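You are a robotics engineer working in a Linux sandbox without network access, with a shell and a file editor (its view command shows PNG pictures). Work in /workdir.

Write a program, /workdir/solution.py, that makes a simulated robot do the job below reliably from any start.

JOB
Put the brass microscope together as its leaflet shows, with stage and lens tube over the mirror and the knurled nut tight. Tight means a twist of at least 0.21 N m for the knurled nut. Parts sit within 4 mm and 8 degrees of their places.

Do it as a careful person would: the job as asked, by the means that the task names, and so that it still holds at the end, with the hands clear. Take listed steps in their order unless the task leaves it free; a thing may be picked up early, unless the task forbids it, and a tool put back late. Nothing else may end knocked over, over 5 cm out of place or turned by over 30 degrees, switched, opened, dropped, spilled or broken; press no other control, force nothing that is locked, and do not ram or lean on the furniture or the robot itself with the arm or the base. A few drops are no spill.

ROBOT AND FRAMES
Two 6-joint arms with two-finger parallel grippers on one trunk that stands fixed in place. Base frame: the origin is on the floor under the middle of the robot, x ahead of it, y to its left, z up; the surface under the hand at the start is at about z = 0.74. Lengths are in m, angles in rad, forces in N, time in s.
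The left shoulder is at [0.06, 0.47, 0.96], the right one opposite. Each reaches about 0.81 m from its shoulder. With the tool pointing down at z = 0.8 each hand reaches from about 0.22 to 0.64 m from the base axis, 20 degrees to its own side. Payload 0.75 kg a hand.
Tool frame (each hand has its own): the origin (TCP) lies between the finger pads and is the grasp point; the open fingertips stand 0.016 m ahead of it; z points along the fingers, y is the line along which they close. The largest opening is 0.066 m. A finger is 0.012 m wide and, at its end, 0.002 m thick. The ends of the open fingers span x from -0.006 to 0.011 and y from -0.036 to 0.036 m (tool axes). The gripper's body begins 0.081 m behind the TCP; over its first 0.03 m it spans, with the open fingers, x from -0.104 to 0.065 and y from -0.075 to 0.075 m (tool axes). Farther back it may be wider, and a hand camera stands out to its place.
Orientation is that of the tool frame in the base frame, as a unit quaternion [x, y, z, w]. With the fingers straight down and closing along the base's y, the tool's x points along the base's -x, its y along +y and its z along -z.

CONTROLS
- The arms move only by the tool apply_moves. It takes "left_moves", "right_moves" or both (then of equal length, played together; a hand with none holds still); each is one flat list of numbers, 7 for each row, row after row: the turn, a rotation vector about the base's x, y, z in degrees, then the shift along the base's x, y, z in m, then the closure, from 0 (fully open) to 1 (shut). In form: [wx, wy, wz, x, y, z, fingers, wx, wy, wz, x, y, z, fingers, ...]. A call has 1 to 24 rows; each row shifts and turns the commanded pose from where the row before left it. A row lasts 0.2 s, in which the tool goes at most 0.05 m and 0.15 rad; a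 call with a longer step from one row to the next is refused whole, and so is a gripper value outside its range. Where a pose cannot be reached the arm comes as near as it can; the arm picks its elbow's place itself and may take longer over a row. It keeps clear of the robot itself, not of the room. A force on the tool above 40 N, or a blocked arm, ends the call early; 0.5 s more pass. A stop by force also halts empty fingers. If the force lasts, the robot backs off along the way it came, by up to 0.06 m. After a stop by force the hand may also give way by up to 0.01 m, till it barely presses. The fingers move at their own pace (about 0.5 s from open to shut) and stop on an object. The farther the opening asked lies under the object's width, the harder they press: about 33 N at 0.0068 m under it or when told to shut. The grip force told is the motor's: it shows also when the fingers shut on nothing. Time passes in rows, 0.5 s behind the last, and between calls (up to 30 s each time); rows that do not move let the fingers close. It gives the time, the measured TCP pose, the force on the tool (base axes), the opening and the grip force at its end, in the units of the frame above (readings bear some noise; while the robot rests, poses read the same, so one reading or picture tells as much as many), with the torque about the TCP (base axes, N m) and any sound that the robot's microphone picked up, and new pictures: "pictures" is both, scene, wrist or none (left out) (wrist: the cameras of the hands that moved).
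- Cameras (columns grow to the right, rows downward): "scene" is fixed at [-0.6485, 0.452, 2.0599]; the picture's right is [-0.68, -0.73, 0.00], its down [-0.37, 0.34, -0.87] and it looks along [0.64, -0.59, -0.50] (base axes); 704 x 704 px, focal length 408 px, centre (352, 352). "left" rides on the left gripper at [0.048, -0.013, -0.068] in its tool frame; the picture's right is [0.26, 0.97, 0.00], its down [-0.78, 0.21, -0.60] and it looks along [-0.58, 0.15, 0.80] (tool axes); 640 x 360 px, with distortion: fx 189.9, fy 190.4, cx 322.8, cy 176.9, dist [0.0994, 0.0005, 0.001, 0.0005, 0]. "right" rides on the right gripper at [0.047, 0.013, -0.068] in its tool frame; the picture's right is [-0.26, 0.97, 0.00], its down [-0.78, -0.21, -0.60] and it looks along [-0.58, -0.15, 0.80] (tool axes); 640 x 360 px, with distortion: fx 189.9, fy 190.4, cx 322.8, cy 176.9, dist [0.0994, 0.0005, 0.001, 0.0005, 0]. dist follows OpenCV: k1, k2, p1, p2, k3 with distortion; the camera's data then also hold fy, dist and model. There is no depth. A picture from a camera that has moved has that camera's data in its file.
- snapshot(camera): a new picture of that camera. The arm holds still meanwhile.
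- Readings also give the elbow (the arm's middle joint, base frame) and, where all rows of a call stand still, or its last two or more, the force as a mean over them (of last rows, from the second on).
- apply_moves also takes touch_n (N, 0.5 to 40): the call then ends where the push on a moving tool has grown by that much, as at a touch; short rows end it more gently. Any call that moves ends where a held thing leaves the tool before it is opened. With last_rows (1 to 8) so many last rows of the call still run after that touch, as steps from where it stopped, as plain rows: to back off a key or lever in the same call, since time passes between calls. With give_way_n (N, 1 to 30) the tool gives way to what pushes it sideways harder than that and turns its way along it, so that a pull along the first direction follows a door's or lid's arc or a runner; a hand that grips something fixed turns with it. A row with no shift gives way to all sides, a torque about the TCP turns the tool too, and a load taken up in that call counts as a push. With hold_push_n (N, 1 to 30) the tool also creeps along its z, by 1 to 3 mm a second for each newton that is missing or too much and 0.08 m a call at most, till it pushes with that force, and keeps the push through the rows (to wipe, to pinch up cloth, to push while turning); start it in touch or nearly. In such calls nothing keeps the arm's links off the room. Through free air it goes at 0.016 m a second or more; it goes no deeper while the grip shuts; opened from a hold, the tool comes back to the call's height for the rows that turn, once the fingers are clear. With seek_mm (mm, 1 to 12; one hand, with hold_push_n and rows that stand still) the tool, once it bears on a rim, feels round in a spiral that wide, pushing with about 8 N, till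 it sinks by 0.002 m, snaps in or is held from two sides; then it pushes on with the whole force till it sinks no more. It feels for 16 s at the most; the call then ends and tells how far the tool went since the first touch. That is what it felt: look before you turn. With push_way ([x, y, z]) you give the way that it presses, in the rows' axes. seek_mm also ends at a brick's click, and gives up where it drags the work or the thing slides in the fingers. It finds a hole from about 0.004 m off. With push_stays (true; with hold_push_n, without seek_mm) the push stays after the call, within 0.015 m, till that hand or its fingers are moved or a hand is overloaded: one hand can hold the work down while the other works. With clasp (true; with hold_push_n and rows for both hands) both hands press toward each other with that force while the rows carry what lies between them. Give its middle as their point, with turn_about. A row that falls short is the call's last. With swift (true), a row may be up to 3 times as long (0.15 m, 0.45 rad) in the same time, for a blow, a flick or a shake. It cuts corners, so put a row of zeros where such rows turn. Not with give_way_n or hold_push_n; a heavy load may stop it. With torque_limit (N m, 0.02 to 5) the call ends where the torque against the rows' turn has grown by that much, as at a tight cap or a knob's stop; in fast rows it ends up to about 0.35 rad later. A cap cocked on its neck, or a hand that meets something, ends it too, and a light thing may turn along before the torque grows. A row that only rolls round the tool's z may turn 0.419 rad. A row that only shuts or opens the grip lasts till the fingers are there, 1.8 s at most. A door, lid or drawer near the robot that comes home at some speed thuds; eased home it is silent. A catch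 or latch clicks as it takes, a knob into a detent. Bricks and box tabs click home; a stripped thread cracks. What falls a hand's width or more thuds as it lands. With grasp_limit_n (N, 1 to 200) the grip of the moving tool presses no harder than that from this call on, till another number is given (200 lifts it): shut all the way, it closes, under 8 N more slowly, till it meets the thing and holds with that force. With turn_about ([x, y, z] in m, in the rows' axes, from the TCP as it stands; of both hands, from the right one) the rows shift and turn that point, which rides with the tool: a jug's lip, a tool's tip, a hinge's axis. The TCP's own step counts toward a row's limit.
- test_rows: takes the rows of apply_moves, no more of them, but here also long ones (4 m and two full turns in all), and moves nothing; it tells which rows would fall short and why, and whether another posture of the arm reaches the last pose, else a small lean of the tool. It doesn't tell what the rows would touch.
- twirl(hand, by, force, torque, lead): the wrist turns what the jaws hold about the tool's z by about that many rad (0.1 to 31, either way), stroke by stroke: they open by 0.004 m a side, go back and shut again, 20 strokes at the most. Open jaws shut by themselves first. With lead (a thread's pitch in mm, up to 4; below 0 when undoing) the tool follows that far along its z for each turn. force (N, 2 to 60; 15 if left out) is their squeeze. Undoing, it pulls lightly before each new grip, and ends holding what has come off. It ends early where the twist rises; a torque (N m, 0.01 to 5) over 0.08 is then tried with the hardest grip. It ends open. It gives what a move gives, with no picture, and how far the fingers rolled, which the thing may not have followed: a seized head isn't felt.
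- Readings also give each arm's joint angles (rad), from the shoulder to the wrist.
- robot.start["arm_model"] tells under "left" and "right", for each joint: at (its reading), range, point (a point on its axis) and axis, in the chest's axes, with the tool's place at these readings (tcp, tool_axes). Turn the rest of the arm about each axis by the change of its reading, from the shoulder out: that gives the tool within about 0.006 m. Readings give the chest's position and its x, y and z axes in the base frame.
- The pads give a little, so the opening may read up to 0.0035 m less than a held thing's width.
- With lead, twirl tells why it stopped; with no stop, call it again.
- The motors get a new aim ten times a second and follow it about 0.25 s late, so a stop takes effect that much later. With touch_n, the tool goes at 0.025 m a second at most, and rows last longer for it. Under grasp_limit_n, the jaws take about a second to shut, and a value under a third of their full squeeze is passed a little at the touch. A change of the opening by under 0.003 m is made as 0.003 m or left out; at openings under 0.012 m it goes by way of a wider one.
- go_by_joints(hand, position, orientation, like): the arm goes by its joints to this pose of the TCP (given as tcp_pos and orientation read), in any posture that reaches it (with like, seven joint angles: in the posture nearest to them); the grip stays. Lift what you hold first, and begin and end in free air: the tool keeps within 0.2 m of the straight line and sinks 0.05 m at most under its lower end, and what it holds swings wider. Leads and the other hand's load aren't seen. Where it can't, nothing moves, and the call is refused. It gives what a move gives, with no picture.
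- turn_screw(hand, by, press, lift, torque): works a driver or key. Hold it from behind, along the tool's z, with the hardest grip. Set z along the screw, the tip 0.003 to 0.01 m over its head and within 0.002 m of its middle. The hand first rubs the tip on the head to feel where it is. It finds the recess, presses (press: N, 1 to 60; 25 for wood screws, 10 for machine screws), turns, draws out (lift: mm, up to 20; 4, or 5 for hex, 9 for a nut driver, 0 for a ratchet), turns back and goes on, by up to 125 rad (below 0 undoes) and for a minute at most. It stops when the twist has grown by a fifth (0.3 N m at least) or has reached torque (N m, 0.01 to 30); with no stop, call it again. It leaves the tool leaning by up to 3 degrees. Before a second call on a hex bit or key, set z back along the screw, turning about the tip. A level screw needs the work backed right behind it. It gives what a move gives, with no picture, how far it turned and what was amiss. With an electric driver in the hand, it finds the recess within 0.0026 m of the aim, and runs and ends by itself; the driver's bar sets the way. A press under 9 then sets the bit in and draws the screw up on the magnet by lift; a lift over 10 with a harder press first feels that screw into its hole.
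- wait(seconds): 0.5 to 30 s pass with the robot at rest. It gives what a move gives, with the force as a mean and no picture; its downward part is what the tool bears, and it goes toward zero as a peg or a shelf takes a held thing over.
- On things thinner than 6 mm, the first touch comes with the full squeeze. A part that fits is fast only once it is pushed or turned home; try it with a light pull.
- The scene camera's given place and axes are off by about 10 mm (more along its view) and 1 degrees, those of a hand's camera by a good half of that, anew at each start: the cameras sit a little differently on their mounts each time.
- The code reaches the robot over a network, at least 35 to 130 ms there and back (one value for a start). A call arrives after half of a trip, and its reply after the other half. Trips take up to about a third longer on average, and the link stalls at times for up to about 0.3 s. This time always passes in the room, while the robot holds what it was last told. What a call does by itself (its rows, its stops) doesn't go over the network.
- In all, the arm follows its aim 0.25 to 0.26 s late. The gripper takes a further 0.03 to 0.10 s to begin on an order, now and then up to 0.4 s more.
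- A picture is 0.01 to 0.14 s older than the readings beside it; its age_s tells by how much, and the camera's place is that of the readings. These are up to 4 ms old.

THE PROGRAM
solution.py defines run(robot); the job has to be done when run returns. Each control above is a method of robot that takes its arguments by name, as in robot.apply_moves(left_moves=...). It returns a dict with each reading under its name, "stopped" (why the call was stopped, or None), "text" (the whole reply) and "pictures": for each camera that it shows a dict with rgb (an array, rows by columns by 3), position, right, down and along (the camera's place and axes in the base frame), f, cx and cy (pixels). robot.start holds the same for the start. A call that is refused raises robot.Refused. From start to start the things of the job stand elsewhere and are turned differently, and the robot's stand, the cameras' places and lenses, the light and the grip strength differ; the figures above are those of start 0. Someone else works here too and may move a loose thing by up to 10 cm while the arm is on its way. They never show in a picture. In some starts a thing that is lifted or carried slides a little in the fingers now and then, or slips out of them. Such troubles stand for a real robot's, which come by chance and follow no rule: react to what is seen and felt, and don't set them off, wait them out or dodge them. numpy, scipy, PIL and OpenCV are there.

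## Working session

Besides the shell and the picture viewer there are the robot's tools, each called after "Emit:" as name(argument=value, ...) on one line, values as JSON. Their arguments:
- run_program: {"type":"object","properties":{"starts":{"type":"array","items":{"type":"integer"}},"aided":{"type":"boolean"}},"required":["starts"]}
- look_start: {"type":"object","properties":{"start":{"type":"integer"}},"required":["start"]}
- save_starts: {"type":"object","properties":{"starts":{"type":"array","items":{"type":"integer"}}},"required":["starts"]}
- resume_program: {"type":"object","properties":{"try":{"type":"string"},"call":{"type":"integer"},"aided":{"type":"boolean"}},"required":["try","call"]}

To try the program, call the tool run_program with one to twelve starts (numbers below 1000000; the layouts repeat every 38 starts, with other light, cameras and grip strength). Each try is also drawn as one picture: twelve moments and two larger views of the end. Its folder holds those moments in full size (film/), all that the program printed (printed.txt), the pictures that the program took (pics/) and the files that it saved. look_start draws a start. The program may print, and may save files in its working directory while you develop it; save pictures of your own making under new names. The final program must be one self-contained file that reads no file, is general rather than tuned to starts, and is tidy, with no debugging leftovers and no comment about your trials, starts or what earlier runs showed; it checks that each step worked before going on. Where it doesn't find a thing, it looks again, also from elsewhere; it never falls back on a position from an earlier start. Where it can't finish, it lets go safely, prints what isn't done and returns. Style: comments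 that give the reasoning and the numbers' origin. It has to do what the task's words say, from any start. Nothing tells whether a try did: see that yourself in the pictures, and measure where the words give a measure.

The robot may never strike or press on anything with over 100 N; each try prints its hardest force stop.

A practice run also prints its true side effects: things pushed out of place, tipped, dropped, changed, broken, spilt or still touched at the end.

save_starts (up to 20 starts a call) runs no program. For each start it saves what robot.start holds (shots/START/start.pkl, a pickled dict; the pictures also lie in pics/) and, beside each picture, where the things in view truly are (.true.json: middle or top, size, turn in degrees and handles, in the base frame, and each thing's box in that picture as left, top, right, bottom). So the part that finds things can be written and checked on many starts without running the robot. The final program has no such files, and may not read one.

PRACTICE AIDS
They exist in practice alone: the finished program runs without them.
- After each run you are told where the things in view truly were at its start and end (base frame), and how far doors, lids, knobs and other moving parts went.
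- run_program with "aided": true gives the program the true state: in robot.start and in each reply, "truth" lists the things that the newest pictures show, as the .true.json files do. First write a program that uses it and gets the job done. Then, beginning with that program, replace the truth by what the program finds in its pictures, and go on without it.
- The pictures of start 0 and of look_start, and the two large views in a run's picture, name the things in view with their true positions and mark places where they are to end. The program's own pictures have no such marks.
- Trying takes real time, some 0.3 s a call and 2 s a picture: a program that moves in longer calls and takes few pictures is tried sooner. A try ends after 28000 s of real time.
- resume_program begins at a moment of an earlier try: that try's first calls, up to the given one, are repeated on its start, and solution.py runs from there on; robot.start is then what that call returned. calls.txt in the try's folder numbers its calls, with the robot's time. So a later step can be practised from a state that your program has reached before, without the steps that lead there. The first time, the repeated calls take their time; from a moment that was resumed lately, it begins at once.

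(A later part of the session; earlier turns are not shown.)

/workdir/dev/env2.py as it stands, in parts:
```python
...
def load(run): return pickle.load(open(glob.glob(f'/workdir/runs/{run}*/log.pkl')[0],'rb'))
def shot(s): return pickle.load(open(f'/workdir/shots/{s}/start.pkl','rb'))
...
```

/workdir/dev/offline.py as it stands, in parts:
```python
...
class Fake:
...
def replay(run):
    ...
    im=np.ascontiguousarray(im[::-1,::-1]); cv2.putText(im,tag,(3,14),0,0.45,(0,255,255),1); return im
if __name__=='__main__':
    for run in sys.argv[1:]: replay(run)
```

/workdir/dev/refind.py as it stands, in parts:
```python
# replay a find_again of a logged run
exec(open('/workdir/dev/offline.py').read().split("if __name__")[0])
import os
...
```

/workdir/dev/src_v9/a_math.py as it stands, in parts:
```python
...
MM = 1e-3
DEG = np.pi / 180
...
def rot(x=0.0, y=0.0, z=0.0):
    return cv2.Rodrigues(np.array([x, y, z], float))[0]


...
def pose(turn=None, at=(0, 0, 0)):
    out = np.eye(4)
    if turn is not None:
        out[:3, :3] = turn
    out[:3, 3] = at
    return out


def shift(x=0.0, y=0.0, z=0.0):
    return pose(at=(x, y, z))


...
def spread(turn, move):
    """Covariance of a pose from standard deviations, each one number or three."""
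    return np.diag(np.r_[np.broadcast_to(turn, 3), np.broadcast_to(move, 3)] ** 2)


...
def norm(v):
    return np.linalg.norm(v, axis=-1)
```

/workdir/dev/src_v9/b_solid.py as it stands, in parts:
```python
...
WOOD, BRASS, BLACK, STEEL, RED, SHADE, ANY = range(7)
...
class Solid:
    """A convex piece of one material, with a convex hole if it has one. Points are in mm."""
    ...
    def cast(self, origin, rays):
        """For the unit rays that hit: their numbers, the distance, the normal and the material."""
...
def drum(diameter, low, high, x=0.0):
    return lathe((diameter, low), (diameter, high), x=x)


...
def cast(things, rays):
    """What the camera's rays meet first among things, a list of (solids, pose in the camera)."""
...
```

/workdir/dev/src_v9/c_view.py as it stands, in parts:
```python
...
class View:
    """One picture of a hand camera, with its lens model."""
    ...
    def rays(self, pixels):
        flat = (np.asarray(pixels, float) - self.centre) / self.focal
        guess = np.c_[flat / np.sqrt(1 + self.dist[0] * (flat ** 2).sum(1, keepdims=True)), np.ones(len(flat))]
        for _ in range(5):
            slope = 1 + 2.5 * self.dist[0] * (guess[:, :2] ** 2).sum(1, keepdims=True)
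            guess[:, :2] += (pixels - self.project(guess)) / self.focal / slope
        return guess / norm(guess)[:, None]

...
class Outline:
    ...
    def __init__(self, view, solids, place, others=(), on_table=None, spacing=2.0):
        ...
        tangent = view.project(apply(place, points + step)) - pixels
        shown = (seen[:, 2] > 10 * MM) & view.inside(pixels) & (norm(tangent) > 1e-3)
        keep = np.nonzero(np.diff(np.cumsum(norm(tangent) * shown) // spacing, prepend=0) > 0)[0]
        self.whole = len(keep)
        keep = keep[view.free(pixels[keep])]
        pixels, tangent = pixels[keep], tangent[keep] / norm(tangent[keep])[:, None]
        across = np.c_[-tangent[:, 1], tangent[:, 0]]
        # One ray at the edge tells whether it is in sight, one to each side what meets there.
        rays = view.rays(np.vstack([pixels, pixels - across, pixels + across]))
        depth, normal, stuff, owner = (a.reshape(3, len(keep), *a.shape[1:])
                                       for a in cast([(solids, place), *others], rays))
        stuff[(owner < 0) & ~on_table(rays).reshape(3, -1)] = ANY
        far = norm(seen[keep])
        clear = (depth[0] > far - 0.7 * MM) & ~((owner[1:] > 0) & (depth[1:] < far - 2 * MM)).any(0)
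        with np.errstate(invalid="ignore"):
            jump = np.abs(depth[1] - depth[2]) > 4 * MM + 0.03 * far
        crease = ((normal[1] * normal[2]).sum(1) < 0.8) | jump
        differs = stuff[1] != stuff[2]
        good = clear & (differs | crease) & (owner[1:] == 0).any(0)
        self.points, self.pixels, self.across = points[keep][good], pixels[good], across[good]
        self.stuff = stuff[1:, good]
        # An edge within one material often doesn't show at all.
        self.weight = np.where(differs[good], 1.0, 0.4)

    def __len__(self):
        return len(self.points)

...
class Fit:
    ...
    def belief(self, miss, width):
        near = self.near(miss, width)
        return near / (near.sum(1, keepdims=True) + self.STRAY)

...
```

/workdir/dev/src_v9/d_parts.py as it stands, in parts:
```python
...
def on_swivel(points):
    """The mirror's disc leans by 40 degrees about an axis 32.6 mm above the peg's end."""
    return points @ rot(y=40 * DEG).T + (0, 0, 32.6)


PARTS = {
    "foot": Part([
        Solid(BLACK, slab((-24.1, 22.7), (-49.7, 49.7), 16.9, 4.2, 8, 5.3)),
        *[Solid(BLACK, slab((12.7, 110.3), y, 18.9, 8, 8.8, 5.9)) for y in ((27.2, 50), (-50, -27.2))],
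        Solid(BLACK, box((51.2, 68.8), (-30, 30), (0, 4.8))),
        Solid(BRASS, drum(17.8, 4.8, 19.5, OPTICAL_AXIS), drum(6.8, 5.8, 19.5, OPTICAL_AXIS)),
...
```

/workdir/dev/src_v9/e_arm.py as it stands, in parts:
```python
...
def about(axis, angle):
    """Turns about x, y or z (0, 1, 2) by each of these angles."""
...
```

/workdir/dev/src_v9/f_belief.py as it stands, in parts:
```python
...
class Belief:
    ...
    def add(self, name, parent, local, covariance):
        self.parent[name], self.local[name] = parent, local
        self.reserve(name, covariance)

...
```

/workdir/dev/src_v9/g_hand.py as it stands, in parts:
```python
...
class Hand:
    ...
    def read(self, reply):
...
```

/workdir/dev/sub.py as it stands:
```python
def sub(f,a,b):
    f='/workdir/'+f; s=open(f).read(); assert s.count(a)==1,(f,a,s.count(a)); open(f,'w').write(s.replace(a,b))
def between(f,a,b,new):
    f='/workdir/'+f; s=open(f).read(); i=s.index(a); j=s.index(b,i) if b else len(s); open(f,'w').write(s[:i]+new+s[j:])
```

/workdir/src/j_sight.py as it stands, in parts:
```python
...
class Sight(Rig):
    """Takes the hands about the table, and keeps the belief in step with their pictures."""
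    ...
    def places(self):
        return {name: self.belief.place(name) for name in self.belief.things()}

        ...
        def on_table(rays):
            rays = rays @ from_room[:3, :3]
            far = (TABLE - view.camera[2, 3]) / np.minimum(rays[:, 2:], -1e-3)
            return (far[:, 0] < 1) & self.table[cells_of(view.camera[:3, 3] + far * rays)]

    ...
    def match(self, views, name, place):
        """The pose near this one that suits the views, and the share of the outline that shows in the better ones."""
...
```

View /tmp/o.png

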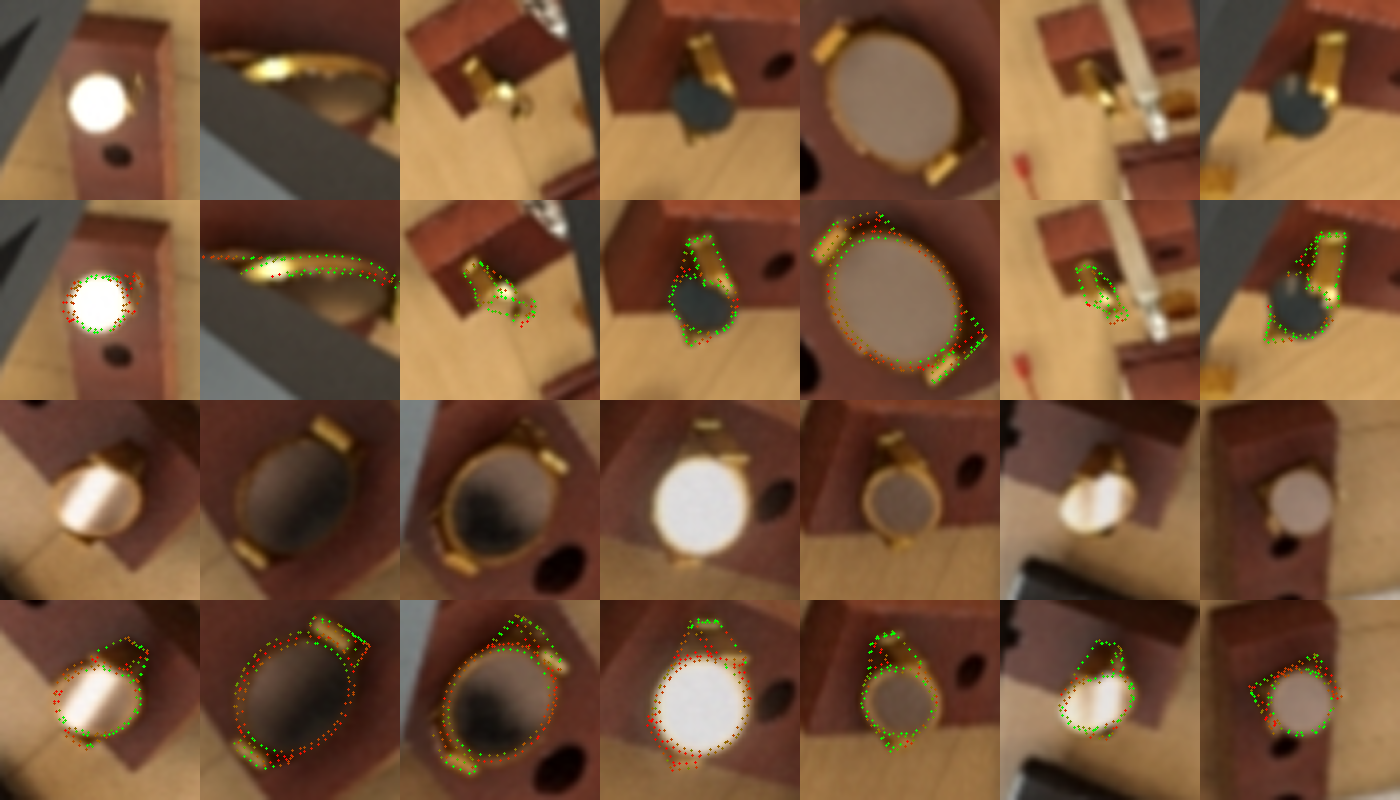

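```bash
cd /workdir; export OMP_NUM_THREADS=1 OPENBLAS_NUM_THREADS=1; cat > dev/cache_views.py <<'E'
exec(open('/workdir/dev/offline.py').read().split("if __name__")[0])
for run in sys.argv[1:]:
    job,views=replay(run); P=job.places()
    if 'mirror' not in P: P['mirror']=job.match(views,'mirror',pose(rot(z=-157*DEG),(0.507,0.009,0.761)))[1]
    pics=[(dict(rgb=v.rgb,f=v.focal[0],fy=v.focal[1],cx=v.centre[0]+0.2,cy=v.centre[1]+0.2,dist=v.dist),v.side,v.gap,v.camera,v.tool,v.fingers) for v in views]
    pickle.dump((P,job.table,pics),open(f'/tmp/views_{run}.pkl','wb'))
E
(python3 dev/cache_views.py 029_start0 029_start11 029_start15 029_start18 029_start19 029_start21 > /tmp/a.txt 2>&1 & python3 dev/cache_views.py 029_start7 029_start8 032_start22 032_start24 032_start25 032_start27 > /tmp/b.txt 2>&1; wait); cut -c1-60 /tmp/a.txt /tmp/b.txt
cat > dev/scores.py <<'E'
exec(open('/workdir/dev/offline.py').read().split("if __name__")[0])
if len(sys.argv)>1: exec(open(sys.argv[1]).read())
rows=[]; t0=time.time()
for f in sorted(glob.glob('/tmp/views_*.pkl')):
    P,table,pics=pickle.load(open(f,'rb')); views=[]
    for p,side,gap,cam,tool,fing in pics:
        v=View(p); v.side,v.gap,v.camera,v.tool,v.fingers=side,gap,cam,tool,fing; views.append(v)
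    job=Sight(Fake(shot(0))); job.table=table
    for n in P: job.belief.add(n,None,P[n],spread(0.01,0.001))
    r=[job.match(views,n,P[n])[0] for n in PARTS]; m=P['mirror']
    r+=[max(job.match(views,'mirror',m@about(2,a*DEG))[0] for a in (90,180,270)), max(job.match(views,'mirror',P['block']@shift(x,0,0.02)@about(2,a*DEG))[0] for a in (0,90,180,270) for x in (-0.055,0)),
        job.match(views,'column',P['nut'])[0],job.match(views,'nut',P['column'])[0],job.match(views,'mirror',P['nut'])[0],job.match(views,'stage',P['arm'])[0]]
    rows.append(r)
rows=np.array(rows); say(list(PARTS),'| turned, empty, col@nut, nut@col, mir@nut, sta@arm'); say(rows[:,2]); say('min ',rows.min(0)); say('mean',rows.mean(0)); say('max ',rows.max(0),time.time()-t0)
E
python3 dev/scores.py
```

```text
029_start0 tries 4 views 16 missing set() foo -3,1,0° blo -2
029_start11 tries 3 views 16 missing set() foo 7,-2,-0° blo 
029_start15 tries 3 views 16 missing set() foo -1,-7,-1° blo
029_start18 tries 3 views 16 missing set() foo -1,5,1° blo 3
029_start19 tries 3 views 16 missing {'mirror'} foo 9,1,-0° 
029_start21 tries 3 views 16 missing set() foo 10,-7,-1° blo
029_start7 tries 4 views 16 missing set() foo 8,0,-0° blo 9,
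029_start8 tries 3 views 16 missing set() foo 1,-2,0° blo 2,
032_start22 tries 3 views 16 missing set() foo 10,2,0° blo 1
032_start24 tries 3 views 16 missing set() foo -4,-2,-0° blo
032_start25 tries 4 views 16 missing set() foo 6,1,0° blo 7,
032_start27 tries 4 views 16 missing set() foo 2,-0,-0° blo 
['foot', 'block', 'mirror', 'stage', 'column', 'arm', 'nut', 'tube', 'eyepiece'] | turned, empty, col@nut, nut@col, mir@nut, sta@arm
[0.65 0.72 0.61 0.64 0.53 0.66 0.69 0.68 0.68 0.66 0.72 0.76]
min  [0.8  0.85 0.53 0.86 0.82 0.73 0.86 0.64 0.87 0.41 0.16 0.13 0.   0.26 0.1 ]
mean [0.83 0.92 0.67 0.89 0.88 0.83 0.92 0.76 0.92 0.47 0.22 0.33 0.45 0.36 0.12]
max  [0.87 0.97 0.76 0.91 0.93 0.86 0.97 0.88 0.96 0.58 0.27 0.4  0.72 0.44 0.15] 54.83780574798584
```

```bash
cd /workdir; export OMP_NUM_THREADS=1 OPENBLAS_NUM_THREADS=1
cat > /tmp/vB.py <<'E'
src=open('/workdir/src/c_view.py').read()
src=src.replace('''        rays = view.rays(np.vstack([pixels, pixels - across, pixels + across]))''','''        rays = view.rays(np.vstack([pixels + side * across for side in (0, -1, 1, -WIDE, WIDE)]))''')
src=src.replace('a.reshape(3, len(keep)','a.reshape(5, len(keep)').replace('on_table(rays).reshape(3, -1)','on_table(rays).reshape(5, -1)')
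src=src.replace('''        far = norm(seen[keep])
''','''        thin = stuff[3:] != stuff[1:3]
        depth, normal, stuff, owner = depth[:3], normal[:3], stuff[:3], owner[:3]
        far = norm(seen[keep])
''')
src=src.replace('''        self.stuff = stuff[1:, good]''','''        self.stuff = np.where(thin, ANY if RELAX else stuff[1:], stuff[1:])[:, good]''')
src=src.replace('''np.where(differs[good], 1.0, 0.4)''','''np.where((differs & ~thin.any(0))[good], 1.0, 0.4)''')
exec(src)
E
(echo "WIDE=2.3; RELAX=True"; cat /tmp/vB.py) > /tmp/v1.py; (echo "WIDE=2.3; RELAX=False"; cat /tmp/vB.py) > /tmp/v2.py
cat > /tmp/v3.py <<'E'
PARTS['mirror'].solids[-1]=Solid(ANY,on_swivel(drum(D,0.5,2.2)))
E
(echo D=33.2; cat /tmp/v3.py) > /tmp/v4.py; (echo D=31.5; cat /tmp/v3.py) > /tmp/v5.py
(python3 dev/scores.py /tmp/v1.py > /tmp/a.txt; python3 dev/scores.py /tmp/v4.py >> /tmp/a.txt) & (python3 dev/scores.py /tmp/v2.py > /tmp/b.txt; python3 dev/scores.py /tmp/v5.py >> /tmp/b.txt); wait; cat /tmp/a.txt /tmp/b.txt | grep -v foot
```

```text
[0.73 0.75 0.7  0.72 0.7  0.71 0.78 0.73 0.76 0.71 0.77 0.78]
min  [0.82 0.85 0.7  0.88 0.85 0.75 0.91 0.73 0.89 0.42 0.21 0.2  0.   0.34 0.1 ]
mean [0.85 0.93 0.74 0.91 0.91 0.86 0.94 0.81 0.92 0.54 0.28 0.38 0.48 0.39 0.13]
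max  [0.89 0.97 0.78 0.93 0.93 0.89 0.97 0.9  0.96 0.7  0.38 0.45 0.72 0.47 0.18] 69.86257028579712
[0.73 0.7  0.67 0.7  0.7  0.67 0.77 0.72 0.77 0.74 0.72 0.74]
min  [0.8  0.85 0.67 0.86 0.82 0.73 0.86 0.64 0.87 0.44 0.24 0.13 0.   0.31 0.1 ]
mean [0.83 0.92 0.72 0.89 0.88 0.83 0.92 0.76 0.92 0.52 0.34 0.33 0.45 0.37 0.12]
max  [0.87 0.97 0.77 0.91 0.93 0.86 0.97 0.88 0.96 0.64 0.42 0.4  0.72 0.44 0.15] 67.72405767440796
[0.71 0.74 0.66 0.69 0.65 0.7  0.76 0.72 0.73 0.69 0.75 0.77]
min  [0.82 0.85 0.65 0.87 0.85 0.75 0.91 0.72 0.89 0.41 0.16 0.18 0.   0.3  0.1 ]
mean [0.85 0.92 0.71 0.9  0.91 0.85 0.94 0.79 0.92 0.52 0.24 0.37 0.46 0.37 0.11]
max  [0.89 0.97 0.77 0.92 0.93 0.89 0.97 0.89 0.96 0.65 0.3  0.45 0.73 0.44 0.15] 71.53284049034119
[0.71 0.74 0.66 0.7  0.65 0.68 0.76 0.72 0.77 0.7  0.72 0.74]
min  [0.8  0.85 0.65 0.86 0.82 0.73 0.86 0.64 0.87 0.42 0.21 0.13 0.   0.32 0.1 ]
mean [0.83 0.92 0.71 0.89 0.88 0.83 0.92 0.76 0.92 0.5  0.29 0.33 0.45 0.37 0.12]
max  [0.87 0.97 0.77 0.91 0.93 0.86 0.97 0.88 0.96 0.64 0.38 0.4  0.72 0.43 0.15] 64.63144731521606
```

```bash
cd /workdir; export OMP_NUM_THREADS=1 OPENBLAS_NUM_THREADS=1; python3 - <<'E'
exec(open('dev/sub.py').read())
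between('src/c_view.py','''        # One ray at the edge tells whether''','''    def __len__(self):''','''        # One ray at the edge tells whether it is in sight, two to each side what meets there.
        rays = view.rays(np.vstack([pixels + side * across for side in (0, -1, 1, -2.3, 2.3)]))
        depth, normal, stuff, owner = (a.reshape(5, len(keep), *a.shape[1:])
                                       for a in cast([(solids, place), *others], rays))
        stuff[(owner < 0) & ~on_table(rays).reshape(5, -1)] = ANY
        far = norm(seen[keep])
        clear = (depth[0] > far - 0.7 * MM) & ~((owner[1:3] > 0) & (depth[1:3] < far - 2 * MM)).any(0)
        with np.errstate(invalid="ignore"):
            jump = np.abs(depth[1] - depth[2]) > 4 * MM + 0.03 * far
        crease = ((normal[1] * normal[2]).sum(1) < 0.8) | jump
        differs, thin = stuff[1] != stuff[2], stuff[1:3] != stuff[3:]
        good = clear & (differs | crease) & (owner[1:3] == 0).any(0)
        self.points, self.pixels, self.across = points[keep][good], pixels[good], across[good]
        # A thin strip blurs into what lies beside it, and an edge within one material often doesn't show at all.
        self.stuff = np.where(thin, ANY, stuff[1:3])[:, good]
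        self.weight = np.where(differs & ~thin.any(0), 1.0, 0.4)[good]

''')
E
python3 dev/scores.py | grep -v foot & (for a in "032_start23 110 127 mirror" "032_start27 103 120 mirror" "032_start25 154 171 mirror" ; do python3 dev/refind.py $a; done | cut -c1-150); wait; sh dev/build.sh
```

```text
032_start23 5 views {'name': 'swivel mirror', 'centre': [0.457, -0.076, 0.783], 'size': [0.039, 0.028, 0.045], 'yaw': -68.0, 'tilt': 76, 'foot_top_z':
    cand 4 mirror 0.70 [440.48 -83.34 779.15] [ 0.97 -0.06  0.23] -146 0
    cand 4 mirror 0.52 [440.44 -83.09 795.46] [-0.86 -0.04 -0.51] -153 0.01
    cand 4 mirror 0.50 [438.02 -81.86 796.8 ] [-0.88 -0.   -0.48] -163 0
    cand 4 mirror 0.49 [451.93 -97.   795.98] [-0.87 -0.   -0.5 ] -113 0
    cand 4 mirror 0.45 [378.55  41.81 747.61] [-0.01  0.02  1.  ] -77 0.07
    cand 4 mirror 0.70 [440.48 -83.34 779.15] [ 0.97 -0.06  0.23] -146 0
    cand 4 mirror 0.52 [440.44 -83.09 795.46] [-0.86 -0.04 -0.51] -153 0.01
    cand 4 mirror 0.50 [438.02 -81.86 796.8 ] [-0.88 -0.   -0.48] -163 0
    cand 4 mirror 0.49 [451.93 -97.   795.98] [-0.87 -0.   -0.5 ] -113 0
    cand 4 mirror 0.45 [378.55  41.81 747.61] [-0.01  0.02  1.  ] -77 0.07
missing set() [ 0.44 -0.08  0.78] [ 0.97 -0.06  0.23] block 16.096329927444458
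('right', 'table', np.float64(4.756719294208809), np.float64(4.4534068076632405), np.float64(5.5485184175680855), 0.0, set()) 1.1917223930358887
032_start27 5 views {'name': 'swivel mirror', 'centre': [0.344, -0.221, 0.783], 'size': [0.039, 0.028, 0.045], 'yaw': -97.0, 'tilt': 76, 'foot_top_z':
    cand 4 mirror 0.74 [ 323.39 -217.64  777.2 ] [ 0.98 -0.04  0.22] -179 0
    cand 4 mirror 0.52 [ 272.21 -454.48  740.  ] [0. 0. 1.] -171 0
    cand 4 mirror 0.51 [ 274.94 -468.94  742.15] [0.   0.66 0.75] -168 0
    cand 4 mirror 0.48 [ 371.48 -222.02  776.53] [ 0.97 -0.05  0.24] 12 0
    cand 4 mirror 0.46 [ 323.48 -222.73  796.62] [-0.87 -0.   -0.49] -174 0
missing set() [ 0.32 -0.22  0.78] [ 0.98 -0.04  0.22] block 9.052277088165283
('right', 'seat', np.float64(1.4174281323036986), np.float64(42.56965827254883), np.float64(35.02454368070775), 0.0, set()) 0.3709418773651123
032_start25 5 views {'name': 'swivel mirror', 'centre': [0.301, -0.335, 0.749], 'size': [0.039, 0.028, 0.045], 'yaw': -104.0, 'tilt': 76, 'foot_top_z'
    cand 4 mirror 0.76 [ 285.26 -330.69  743.16] [ 0.97 -0.06  0.25] 179 0
    cand 4 mirror 0.50 [ 336.5  -344.73  743.16] [ 0.97 -0.06  0.25] -3 0
missing set() [ 0.29 -0.33  0.74] [ 0.97 -0.06  0.25] None 9.071929454803467
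('right', 'seat', np.float64(1.5064649275120956), np.float64(25.785060504422326), np.float64(50.083082755395125), 0.0, set()) 0.21397852897644043
[0.73 0.75 0.7  0.72 0.7  0.71 0.78 0.73 0.76 0.71 0.77 0.78]
min  [0.82 0.85 0.7  0.88 0.85 0.75 0.91 0.73 0.89 0.42 0.21 0.2  0.   0.34 0.1 ]
mean [0.85 0.93 0.74 0.91 0.91 0.86 0.94 0.81 0.92 0.54 0.28 0.38 0.48 0.39 0.13]
max  [0.89 0.97 0.78 0.93 0.93 0.89 0.97 0.9  0.96 0.7  0.38 0.45 0.72 0.47 0.18] 70.62782716751099
2532 solution.py
```

Emit:
run_program(starts=[16,17,18,21,28,29,30,31,33,34,35,37], aided=true)

```text
start 16: the program ran to its end; ended at 2161 s after 1566 calls; force stops 1, the hardest at 47 N; side effects: none; picture: runs/033_start16/film.png
truly, at the start (base frame, m): swivel mirror middle [0.453, -0.133, 0.784], turned -51.0 degrees; microscope stage middle [0.306, 0.129, 0.749], turned -122.0 degrees; brass column middle [0.358, -0.196, 0.757], turned -149.0 degrees; microscope arm middle [0.464, 0.208, 0.752], turned -13.0 degrees; lens tube middle [0.599, 0.04, 0.795], turned -14.0 degrees; knurled nut middle [0.362, -0.1, 0.747], turned 96.0 degrees; microscope foot middle [0.463, 0.035, 0.814], turned -90.0 degrees; red plug middle [0.424, -0.347, 0.747], turned 0.0 degrees; green plug middle [0.269, -0.357, 0.747], turned 0.0 degrees; optics block middle [0.504, -0.111, 0.757], turned -66.0 degrees; yellow plug middle [0.319, -0.402, 0.747], turned 0.0 degrees; blue plug middle [0.374, -0.407, 0.747], turned 0.0 degrees; microscope leaflet middle [0.754, 0.107, 0.873], turned -89.0 degrees
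truly, at the end (base frame, m): swivel mirror middle [0.328, 0.036, 0.77], turned -111.0 degrees; microscope stage middle [0.349, 0.038, 0.813], turned -87.0 degrees; brass column middle [0.389, 0.04, 0.839], turned -61.0 degrees; microscope arm middle [0.357, 0.038, 0.868], turned -87.0 degrees; lens tube middle [0.329, 0.036, 0.879], turned -116.0 degrees; black eyepiece middle [0.329, 0.037, 0.931], turned 82.0 degrees; knurled nut middle [0.389, 0.04, 0.881], turned -12.0 degrees; yellow plug middle [0.319, -0.402, 0.747], turned 0.0 degrees; green plug middle [0.269, -0.357, 0.747], turned 0.0 degrees; blue plug middle [0.374, -0.407, 0.747], turned 0.0 degrees; red plug middle [0.424, -0.347, 0.747], turned 0.0 degrees; telegraph set middle [0.572, -0.615, 0.813], turned -90.0 degrees
DONE 1559

start 17: the program ran to its end; ended at 1395 s after 955 calls; force stops 0; side effects: none; picture: runs/033_start17/film.png
truly, at the start (base frame, m): swivel mirror middle [0.414, -0.053, 0.784], turned -81.0 degrees; microscope stage middle [0.331, 0.286, 0.749], turned -43.0 degrees; brass column middle [0.572, 0.106, 0.757], turned -80.0 degrees; microscope arm middle [0.579, 0.273, 0.752], turned 13.0 degrees; lens tube middle [0.311, -0.012, 0.795], turned -47.0 degrees; black eyepiece middle [0.566, 0.016, 0.756], turned 15.0 degrees; knurled nut middle [0.352, -0.198, 0.747], turned -107.0 degrees; green plug middle [0.269, -0.257, 0.747], turned 0.0 degrees; red plug middle [0.424, -0.247, 0.747], turned 0.0 degrees; microscope foot middle [0.463, 0.135, 0.814], turned -90.0 degrees; yellow plug middle [0.319, -0.302, 0.747], turned 0.0 degrees; blue plug middle [0.374, -0.307, 0.747], turned 0.0 degrees; optics block middle [0.47, -0.058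, 0.757], turned -96.0 degrees; microscope leaflet middle [0.733, 0.105, 0.873], turned -88.0 degrees
truly, at the end (base frame, m): swivel mirror middle [0.364, 0.095, 0.77], turned -60.0 degrees; microscope stage middle [0.381, 0.105, 0.813], turned -60.0 degrees; brass column middle [0.415, 0.125, 0.839], turned -94.0 degrees; microscope arm middle [0.388, 0.108, 0.868], turned -60.0 degrees; lens tube middle [0.364, 0.094, 0.879], turned -28.0 degrees; black eyepiece middle [0.364, 0.094, 0.931], turned 155.0 degrees; knurled nut middle [0.415, 0.125, 0.881], turned -148.0 degrees; yellow plug middle [0.319, -0.302, 0.747], turned 0.0 degrees; blue plug middle [0.374, -0.307, 0.747], turned 0.0 degrees; green plug middle [0.269, -0.257, 0.747], turned 0.0 degrees; red plug middle [0.424, -0.247, 0.747], turned 0.0 degrees; telegraph set middle [0.572, -0.515, 0.813], turned -90.0 degrees; microscope foot middle [0.379, 0.103, 0.814], turned -60.0 degrees
DONE 955

start 18: the program ran to its end; ended at 1161 s after 794 calls; force stops 0; side effects: none; picture: runs/033_start18/film.png
truly, at the start (base frame, m): swivel mirror middle [0.52, -0.106, 0.784], turned -73.0 degrees; microscope stage middle [0.434, 0.279, 0.749], turned 11.0 degrees; brass column middle [0.581, 0.088, 0.757], turned -92.0 degrees; microscope arm middle [0.578, 0.251, 0.752], turned -178.0 degrees; lens tube middle [0.299, -0.157, 0.795], turned 78.0 degrees; black eyepiece middle [0.563, 0.159, 0.756], turned -59.0 degrees; knurled nut middle [0.342, 0.119, 0.747], turned -125.0 degrees; green plug middle [0.269, -0.307, 0.747], turned 0.0 degrees; red plug middle [0.424, -0.297, 0.747], turned 0.0 degrees; yellow plug middle [0.319, -0.352, 0.747], turned 0.0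 degrees; microscope foot middle [0.463, 0.085, 0.814], turned -90.0 degrees; blue plug middle [0.374, -0.357, 0.747], turned 0.0 degrees; optics block middle [0.576, -0.104, 0.757], turned -88.0 degrees
truly, at the end (base frame, m): swivel mirror middle [0.35, 0.014, 0.77], turned -60.0 degrees; microscope stage middle [0.367, 0.024, 0.813], turned -61.0 degrees; brass column middle [0.402, 0.044, 0.839], turned -134.0 degrees; microscope arm middle [0.375, 0.028, 0.868], turned -61.0 degrees; lens tube middle [0.35, 0.014, 0.879], turned 67.0 degrees; black eyepiece middle [0.35, 0.014, 0.931], turned -92.0 degrees; knurled nut middle [0.402, 0.044, 0.881], turned -167.0 degrees; yellow plug middle [0.319, -0.352, 0.747], turned 0.0 degrees; blue plug middle [0.374, -0.357, 0.747], turned 0.0 degrees; green plug middle [0.269, -0.307, 0.747], turned 0.0 degrees; red plug middle [0.424, -0.297, 0.747], turned 0.0 degrees; telegraph set middle [0.572, -0.565, 0.813], turned -90.0 degrees
DONE 787

start 21: the program ran to its end; ended at 1326 s after 890 calls; force stops 0; side effects: none; picture: runs/033_start21/film.png
truly, at the start (base frame, m): swivel mirror middle [0.394, -0.185, 0.784], turned -75.0 degrees; microscope stage middle [0.302, 0.144, 0.749], turned -32.0 degrees; brass column middle [0.302, -0.049, 0.757], turned 117.0 degrees; microscope arm middle [0.369, -0.111, 0.752], turned 90.0 degrees; lens tube middle [0.574, -0.189, 0.795], turned 173.0 degrees; black eyepiece middle [0.575, 0.054, 0.756], turned 160.0 degrees; knurled nut middle [0.354, -0.025, 0.747], turned 164.0 degrees; red plug middle [0.424, -0.397, 0.747], turned 0.0 degrees; microscope foot middle [0.462, -0.015, 0.814], turned -90.0 degrees; blue plug middle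 [0.374, -0.457, 0.747], turned 0.0 degrees; optics block middle [0.45, -0.185, 0.757], turned -90.0 degrees; yellow plug middle [0.319, -0.452, 0.747], turned 0.0 degrees; telegraph set middle [0.572, -0.665, 0.813], turned -90.0 degrees; microscope leaflet middle [0.779, -0.141, 0.873], turned -97.0 degrees
truly, at the end (base frame, m): swivel mirror middle [0.407, 0.092, 0.77], turned -58.0 degrees; microscope stage middle [0.425, 0.103, 0.813], turned -59.0 degrees; brass column middle [0.458, 0.123, 0.839], turned 137.0 degrees; microscope arm middle [0.431, 0.107, 0.868], turned -59.0 degrees; lens tube middle [0.407, 0.092, 0.879], turned -173.0 degrees; black eyepiece middle [0.407, 0.092, 0.931], turned -172.0 degrees; knurled nut middle [0.458, 0.123, 0.881], turned -121.0 degrees; green plug middle [0.269, -0.407, 0.747], turned 0.0 degrees; yellow plug middle [0.319, -0.452, 0.747], turned 0.0 degrees; blue plug middle [0.374, -0.457, 0.747], turned 0.0 degrees; red plug middle [0.424, -0.397, 0.747], turned 0.0 degrees; optics block middle [0.45, -0.185, 0.757], turned -90.0 degrees; telegraph set middle [0.572, -0.665, 0.813], turned -90.0 degrees
DONE 883

start 28: the program ran to its end; ended at 1327 s after 982 calls; force stops 0; side effects: none; picture: runs/033_start28/film.png
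truly, at the start (base frame, m): swivel mirror middle [0.38, -0.109, 0.784], turned -76.0 degrees; microscope stage middle [0.37, 0.205, 0.749], turned -34.0 degrees; brass column middle [0.63, 0.116, 0.757], turned 96.0 degrees; microscope arm middle [0.504, 0.237, 0.752], turned -23.0 degrees; lens tube middle [0.396, -0.022, 0.795], turned -128.0 degrees; black eyepiece middle [0.636, -0.092, 0.756], turned 126.0 degrees; knurled nut middle [0.304, -0.017, 0.747], turned 121.0 degrees; optics block middle [0.436, -0.11, 0.757], turned -91.0 degrees; microscope foot middle [0.513, 0.085, 0.814], turned -90.0 degrees; green plug middle [0.319, -0.307, 0.747], turned 0.0 degrees; red plug middle [0.474, -0.297, 0.747], turned 0.0 degrees; yellow plug middle [0.369, -0.352, 0.747], turned 0.0 degrees; blue plug middle [0.424, -0.357, 0.747], turned 0.0 degrees
truly, at the end (base frame, m): swivel mirror middle [0.345, 0.083, 0.77], turned -89.0 degrees; microscope stage middle [0.365, 0.084, 0.813], turned -87.0 degrees; brass column middle [0.404, 0.086, 0.839], turned 8.0 degrees; microscope arm middle [0.373, 0.085, 0.868], turned -88.0 degrees; lens tube middle [0.345, 0.084, 0.879], turned -125.0 degrees; black eyepiece middle [0.345, 0.084, 0.931], turned 164.0 degrees; knurled nut middle [0.404, 0.086, 0.881], turned 7.0 degrees; yellow plug middle [0.369, -0.352, 0.747], turned 0.0 degrees; green plug middle [0.319, -0.307, 0.747], turned 0.0 degrees; blue plug middle [0.424, -0.357, 0.747], turned 0.0 degrees; red plug middle [0.474, -0.297, 0.747], turned 0.0 degrees; telegraph set middle [0.622, -0.565, 0.813], turned -90.0 degrees
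DONE 975

start 29: the program ran to its end; ended at 1338 s after 884 calls; force stops 3, the hardest at 42 N; side effects: none; picture: runs/033_start29/film.png
truly, at the start (base frame, m): swivel mirror middle [0.483, -0.086, 0.784], turned -77.0 degrees; microscope stage middle [0.367, 0.279, 0.749], turned 155.0 degrees; brass column middle [0.632, -0.165, 0.757], turned -153.0 degrees; microscope arm middle [0.532, 0.298, 0.752], turned -89.0 degrees; lens tube middle [0.325, -0.086, 0.795], turned 59.0 degrees; black eyepiece middle [0.424, -0.199, 0.756], turned 46.0 degrees; knurled nut middle [0.312, 0.022, 0.747], turned -177.0 degrees; green plug middle [0.269, -0.307, 0.747], turned 0.0 degrees; red plug middle [0.424, -0.297, 0.747], turned 0.0 degrees; yellow plug middle [0.319, -0.352, 0.747], turned 0.0 degrees; optics block middle [0.539, -0.088, 0.757], turned -92.0 degrees; blue plug middle [0.374, -0.357, 0.747], turned 0.0 degrees; microscope foot middle [0.463, 0.085, 0.814], turned -90.0 degrees
truly, at the end (base frame, m): swivel mirror middle [0.392, 0.074, 0.77], turned -77.0 degrees; microscope stage middle [0.412, 0.079, 0.813], turned -75.0 degrees; brass column middle [0.45, 0.089, 0.839], turned -82.0 degrees; microscope arm middle [0.419, 0.081, 0.868], turned -75.0 degrees; lens tube middle [0.392, 0.074, 0.879], turned 80.0 degrees; black eyepiece middle [0.393, 0.074, 0.931], turned 9.0 degrees; knurled nut middle [0.45, 0.09, 0.881], turned 143.0 degrees; yellow plug middle [0.319, -0.352, 0.747], turned 0.0 degrees; blue plug middle [0.374, -0.357, 0.747], turned 0.0 degrees; green plug middle [0.269, -0.307, 0.747], turned 0.0 degrees; red plug middle [0.424, -0.297, 0.747], turned 0.0 degrees; telegraph set middle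 [0.572, -0.565, 0.813], turned -90.0 degrees
DONE 877

start 30: the program ran to its end; ended at 1241 s after 903 calls; force stops 0; side effects: none; picture: runs/033_start30/film.png
truly, at the start (base frame, m): swivel mirror middle [0.476, 0.01, 0.784], turned -76.0 degrees; microscope stage middle [0.308, 0.283, 0.749], turned 3.0 degrees; brass column middle [0.279, 0.042, 0.757], turned 76.0 degrees; microscope arm middle [0.479, 0.313, 0.752], turned 57.0 degrees; lens tube middle [0.601, 0.286, 0.795], turned -73.0 degrees; black eyepiece middle [0.548, 0.063, 0.756], turned -88.0 degrees; knurled nut middle [0.604, -0.075, 0.747], turned -160.0 degrees; red plug middle [0.424, -0.197, 0.747], turned 0.0 degrees; green plug middle [0.269, -0.207, 0.747], turned 0.0 degrees; optics block middle [0.532, 0.009, 0.757], turned -91.0 degrees; yellow plug middle [0.319, -0.252, 0.747], turned 0.0 degrees; microscope foot middle [0.463, 0.185, 0.814], turned -90.0 degrees; blue plug middle [0.374, -0.257, 0.747], turned 0.0 degrees; microscope leaflet middle [0.747, 0.216, 0.873], turned -88.0 degrees
truly, at the end (base frame, m): swivel mirror middle [0.455, 0.199, 0.77], turned -101.0 degrees; microscope stage middle [0.474, 0.195, 0.813], turned -101.0 degrees; brass column middle [0.513, 0.187, 0.839], turned 90.0 degrees; microscope arm middle [0.482, 0.193, 0.868], turned -102.0 degrees; lens tube middle [0.455, 0.199, 0.879], turned -92.0 degrees; black eyepiece middle [0.455, 0.199, 0.931], turned -31.0 degrees; knurled nut middle [0.513, 0.187, 0.881], turned -173.0 degrees; yellow plug middle [0.319, -0.252, 0.747], turned 0.0 degrees; blue plug middle [0.374, -0.257, 0.747], turned 0.0 degrees; green plug middle [0.269, -0.207, 0.747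], turned 0.0 degrees; telegraph set middle [0.572, -0.465, 0.813], turned -90.0 degrees; red plug middle [0.424, -0.197, 0.747], turned 0.0 degrees; microscope foot middle [0.472, 0.195, 0.814], turned -101.0 degrees
DONE 896

start 31: the program ran to its end; ended at 1966 s after 1337 calls; force stops 2, the hardest at 40 N; side effects: none; picture: runs/033_start31/film.png
truly, at the start (base frame, m): swivel mirror middle [0.424, -0.188, 0.784], turned -71.0 degrees; microscope stage middle [0.442, 0.176, 0.749], turned -157.0 degrees; brass column middle [0.274, -0.191, 0.757], turned 12.0 degrees; microscope arm middle [0.6, 0.181, 0.752], turned -66.0 degrees; black eyepiece middle [0.433, -0.081, 0.756], turned 32.0 degrees; knurled nut middle [0.36, -0.05, 0.747], turned 3.0 degrees; microscope foot middle [0.463, 0.035, 0.814], turned -90.0 degrees; optics block middle [0.48, -0.183, 0.757], turned -86.0 degrees; green plug middle [0.269, -0.357, 0.747], turned 0.0 degrees; red plug middle [0.424, -0.347, 0.747], turned 0.0 degrees; yellow plug middle [0.319, -0.402, 0.747], turned 0.0 degrees; blue plug middle [0.374, -0.407, 0.747], turned 0.0 degrees
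truly, at the end (base frame, m): swivel mirror middle [0.332, 0.054, 0.77], turned -97.0 degrees; microscope stage middle [0.352, 0.051, 0.813], turned -98.0 degrees; brass column middle [0.39, 0.045, 0.839], turned -57.0 degrees; microscope arm middle [0.36, 0.05, 0.868], turned -98.0 degrees; lens tube middle [0.332, 0.053, 0.879], turned -57.0 degrees; black eyepiece middle [0.332, 0.054, 0.931], turned 37.0 degrees; knurled nut middle [0.391, 0.046, 0.881], turned -79.0 degrees; yellow plug middle [0.319, -0.402, 0.747], turned 0.0 degrees; green plug middle [0.269, -0.357, 0.747], turned 0.0 degrees; blue plug middle [0.374, -0.407, 0.747], turned 0.0 degrees; telegraph set middle [0.572, -0.615, 0.813], turned -90.0 degrees; optics block middle [0.48, -0.184, 0.757], turned -85.0 degrees
DONE 1330

start 33: the program ran to its end; ended at 1222 s after 879 calls; force stops 0; side effects: none; picture: runs/033_start33/film.png
truly, at the start (base frame, m): swivel mirror middle [0.501, -0.151, 0.784], turned -79.0 degrees; microscope stage middle [0.308, 0.008, 0.749], turned -168.0 degrees; brass column middle [0.362, 0.099, 0.757], turned 154.0 degrees; microscope arm middle [0.499, 0.157, 0.752], turned -124.0 degrees; lens tube middle [0.333, -0.258, 0.795], turned 50.0 degrees; black eyepiece middle [0.56, -0.082, 0.756], turned 145.0 degrees; knurled nut middle [0.495, -0.063, 0.747], turned 5.0 degrees; microscope foot middle [0.463, 0.035, 0.814], turned -90.0 degrees; red plug middle [0.424, -0.347, 0.747], turned 0.0 degrees; green plug middle [0.269, -0.357, 0.747], turned 0.0 degrees; yellow plug middle [0.319, -0.402, 0.747], turned 0.0 degrees; blue plug middle [0.374, -0.407, 0.747], turned 0.0 degrees; optics block middle [0.557, -0.155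, 0.757], turned -94.0 degrees
truly, at the end (base frame, m): swivel mirror middle [0.309, -0.025, 0.77], turned -92.0 degrees; microscope stage middle [0.329, -0.025, 0.813], turned -91.0 degrees; brass column middle [0.368, -0.025, 0.839], turned 140.0 degrees; microscope arm middle [0.337, -0.025, 0.868], turned -91.0 degrees; lens tube middle [0.309, -0.025, 0.879], turned 70.0 degrees; black eyepiece middle [0.309, -0.025, 0.931], turned 162.0 degrees; knurled nut middle [0.369, -0.025, 0.881], turned -7.0 degrees; yellow plug middle [0.319, -0.402, 0.747], turned 0.0 degrees; green plug middle [0.269, -0.357, 0.747], turned 0.0 degrees; blue plug middle [0.374, -0.407, 0.747], turned 0.0 degrees; red plug middle [0.424, -0.347, 0.747], turned 0.0 degrees; telegraph set middle [0.572, -0.615, 0.813], turned -90.0 degrees
DONE 872

start 34: the program ran to its end; ended at 1198 s after 852 calls; force stops 0; side effects: none; picture: runs/033_start34/film.png
truly, at the start (base frame, m): swivel mirror middle [0.401, -0.082, 0.784], turned -73.0 degrees; microscope stage middle [0.456, 0.318, 0.749], turned -174.0 degrees; brass column middle [0.398, 0.002, 0.757], turned 139.0 degrees; microscope arm middle [0.31, 0.08, 0.752], turned 27.0 degrees; lens tube middle [0.287, -0.084, 0.795], turned 110.0 degrees; black eyepiece middle [0.604, 0.03, 0.756], turned 6.0 degrees; knurled nut middle [0.328, 0.202, 0.747], turned -30.0 degrees; optics block middle [0.457, -0.08, 0.757], turned -88.0 degrees; green plug middle [0.269, -0.257, 0.747], turned 0.0 degrees; red plug middle [0.424, -0.247, 0.747], turned 0.0 degrees; microscope foot middle [0.463, 0.135, 0.814], turned -90.0 degrees; yellow plug middle [0.319, -0.302, 0.747], turned 0.0 degrees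; blue plug middle [0.374, -0.307, 0.747], turned 0.0 degrees; microscope leaflet middle [0.741, 0.129, 0.873], turned -93.0 degrees
truly, at the end (base frame, m): swivel mirror middle [0.388, 0.082, 0.77], turned -75.0 degrees; microscope stage middle [0.408, 0.087, 0.813], turned -75.0 degrees; brass column middle [0.446, 0.098, 0.839], turned 72.0 degrees; microscope arm middle [0.415, 0.09, 0.868], turned -75.0 degrees; lens tube middle [0.389, 0.082, 0.879], turned 126.0 degrees; black eyepiece middle [0.389, 0.082, 0.931], turned 19.0 degrees; knurled nut middle [0.446, 0.098, 0.881], turned -70.0 degrees; yellow plug middle [0.319, -0.302, 0.747], turned 0.0 degrees; blue plug middle [0.374, -0.307, 0.747], turned 0.0 degrees; green plug middle [0.269, -0.257, 0.747], turned 0.0 degrees; red plug middle [0.424, -0.247, 0.747], turned 0.0 degrees; telegraph set middle [0.572, -0.515, 0.813], turned -90.0 degrees
DONE 846

start 35: the program ran to its end; ended at 1410 s after 1099 calls; force stops 0; side effects: none; picture: runs/033_start35/film.png
truly, at the start (base frame, m): swivel mirror middle [0.538, -0.067, 0.784], turned -55.0 degrees; microscope stage middle [0.392, 0.332, 0.749], turned 66.0 degrees; brass column middle [0.386, 0.188, 0.757], turned -33.0 degrees; microscope arm middle [0.644, 0.243, 0.752], turned -151.0 degrees; lens tube middle [0.331, 0.128, 0.795], turned 141.0 degrees; black eyepiece middle [0.376, 0.067, 0.756], turned -3.0 degrees; knurled nut middle [0.459, -0.118, 0.747], turned 155.0 degrees; green plug middle [0.319, -0.257, 0.747], turned 0.0 degrees; red plug middle [0.474, -0.247, 0.747], turned 0.0 degrees; yellow plug middle [0.369, -0.302, 0.747], turned 0.0 degrees; optics block middle [0.59, -0.047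, 0.757], turned -70.0 degrees; blue plug middle [0.424, -0.307, 0.747], turned 0.0 degrees; microscope foot middle [0.513, 0.135, 0.814], turned -90.0 degrees
truly, at the end (base frame, m): swivel mirror middle [0.449, 0.096, 0.77], turned -46.0 degrees; microscope stage middle [0.464, 0.11, 0.813], turned -48.0 degrees; brass column middle [0.493, 0.136, 0.839], turned 37.0 degrees; microscope arm middle [0.47, 0.115, 0.868], turned -48.0 degrees; lens tube middle [0.449, 0.096, 0.879], turned 142.0 degrees; black eyepiece middle [0.45, 0.096, 0.931], turned -119.0 degrees; knurled nut middle [0.494, 0.137, 0.881], turned 46.0 degrees; yellow plug middle [0.369, -0.302, 0.747], turned 0.0 degrees; green plug middle [0.319, -0.257, 0.747], turned 0.0 degrees; blue plug middle [0.424, -0.307, 0.747], turned 0.0 degrees; red plug middle [0.474, -0.247, 0.747], turned 0.0 degrees; telegraph set middle [0.622, -0.515, 0.813], turned -90.0 degrees
DONE 1099

start 37: the program ran to its end; ended at 1220 s after 871 calls; force stops 0; side effects: none; picture: runs/033_start37/film.png
truly, at the start (base frame, m): swivel mirror middle [0.581, -0.084, 0.784], turned -100.0 degrees; microscope stage middle [0.399, 0.303, 0.749], turned -60.0 degrees; brass column middle [0.349, -0.182, 0.757], turned 143.0 degrees; microscope arm middle [0.659, 0.16, 0.752], turned -115.0 degrees; lens tube middle [0.343, 0.043, 0.795], turned -138.0 degrees; black eyepiece middle [0.539, 0.206, 0.756], turned 35.0 degrees; knurled nut middle [0.364, -0.057, 0.747], turned 121.0 degrees; green plug middle [0.319, -0.307, 0.747], turned 0.0 degrees; red plug middle [0.474, -0.297, 0.747], turned 0.0 degrees; yellow plug middle [0.369, -0.352, 0.747], turned 0.0 degrees; blue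 plug middle [0.424, -0.357, 0.747], turned 0.0 degrees; optics block middle [0.631, -0.108, 0.757], turned -115.0 degrees; microscope foot middle [0.513, 0.085, 0.814], turned -90.0 degrees
truly, at the end (base frame, m): swivel mirror middle [0.397, 0.128, 0.77], turned -61.0 degrees; microscope stage middle [0.415, 0.138, 0.813], turned -63.0 degrees; brass column middle [0.45, 0.156, 0.839], turned 80.0 degrees; microscope arm middle [0.422, 0.141, 0.868], turned -63.0 degrees; lens tube middle [0.397, 0.129, 0.879], turned -133.0 degrees; black eyepiece middle [0.397, 0.129, 0.931], turned 7.0 degrees; knurled nut middle [0.45, 0.156, 0.881], turned 137.0 degrees; yellow plug middle [0.369, -0.352, 0.747], turned 0.0 degrees; green plug middle [0.319, -0.307, 0.747], turned 0.0 degrees; blue plug middle [0.424, -0.357, 0.747], turned 0.0 degrees; microscope foot middle [0.412, 0.137, 0.814], turned -63.0 degrees; telegraph set middle [0.622, -0.565, 0.813], turned -90.0 degrees
DONE 871
```

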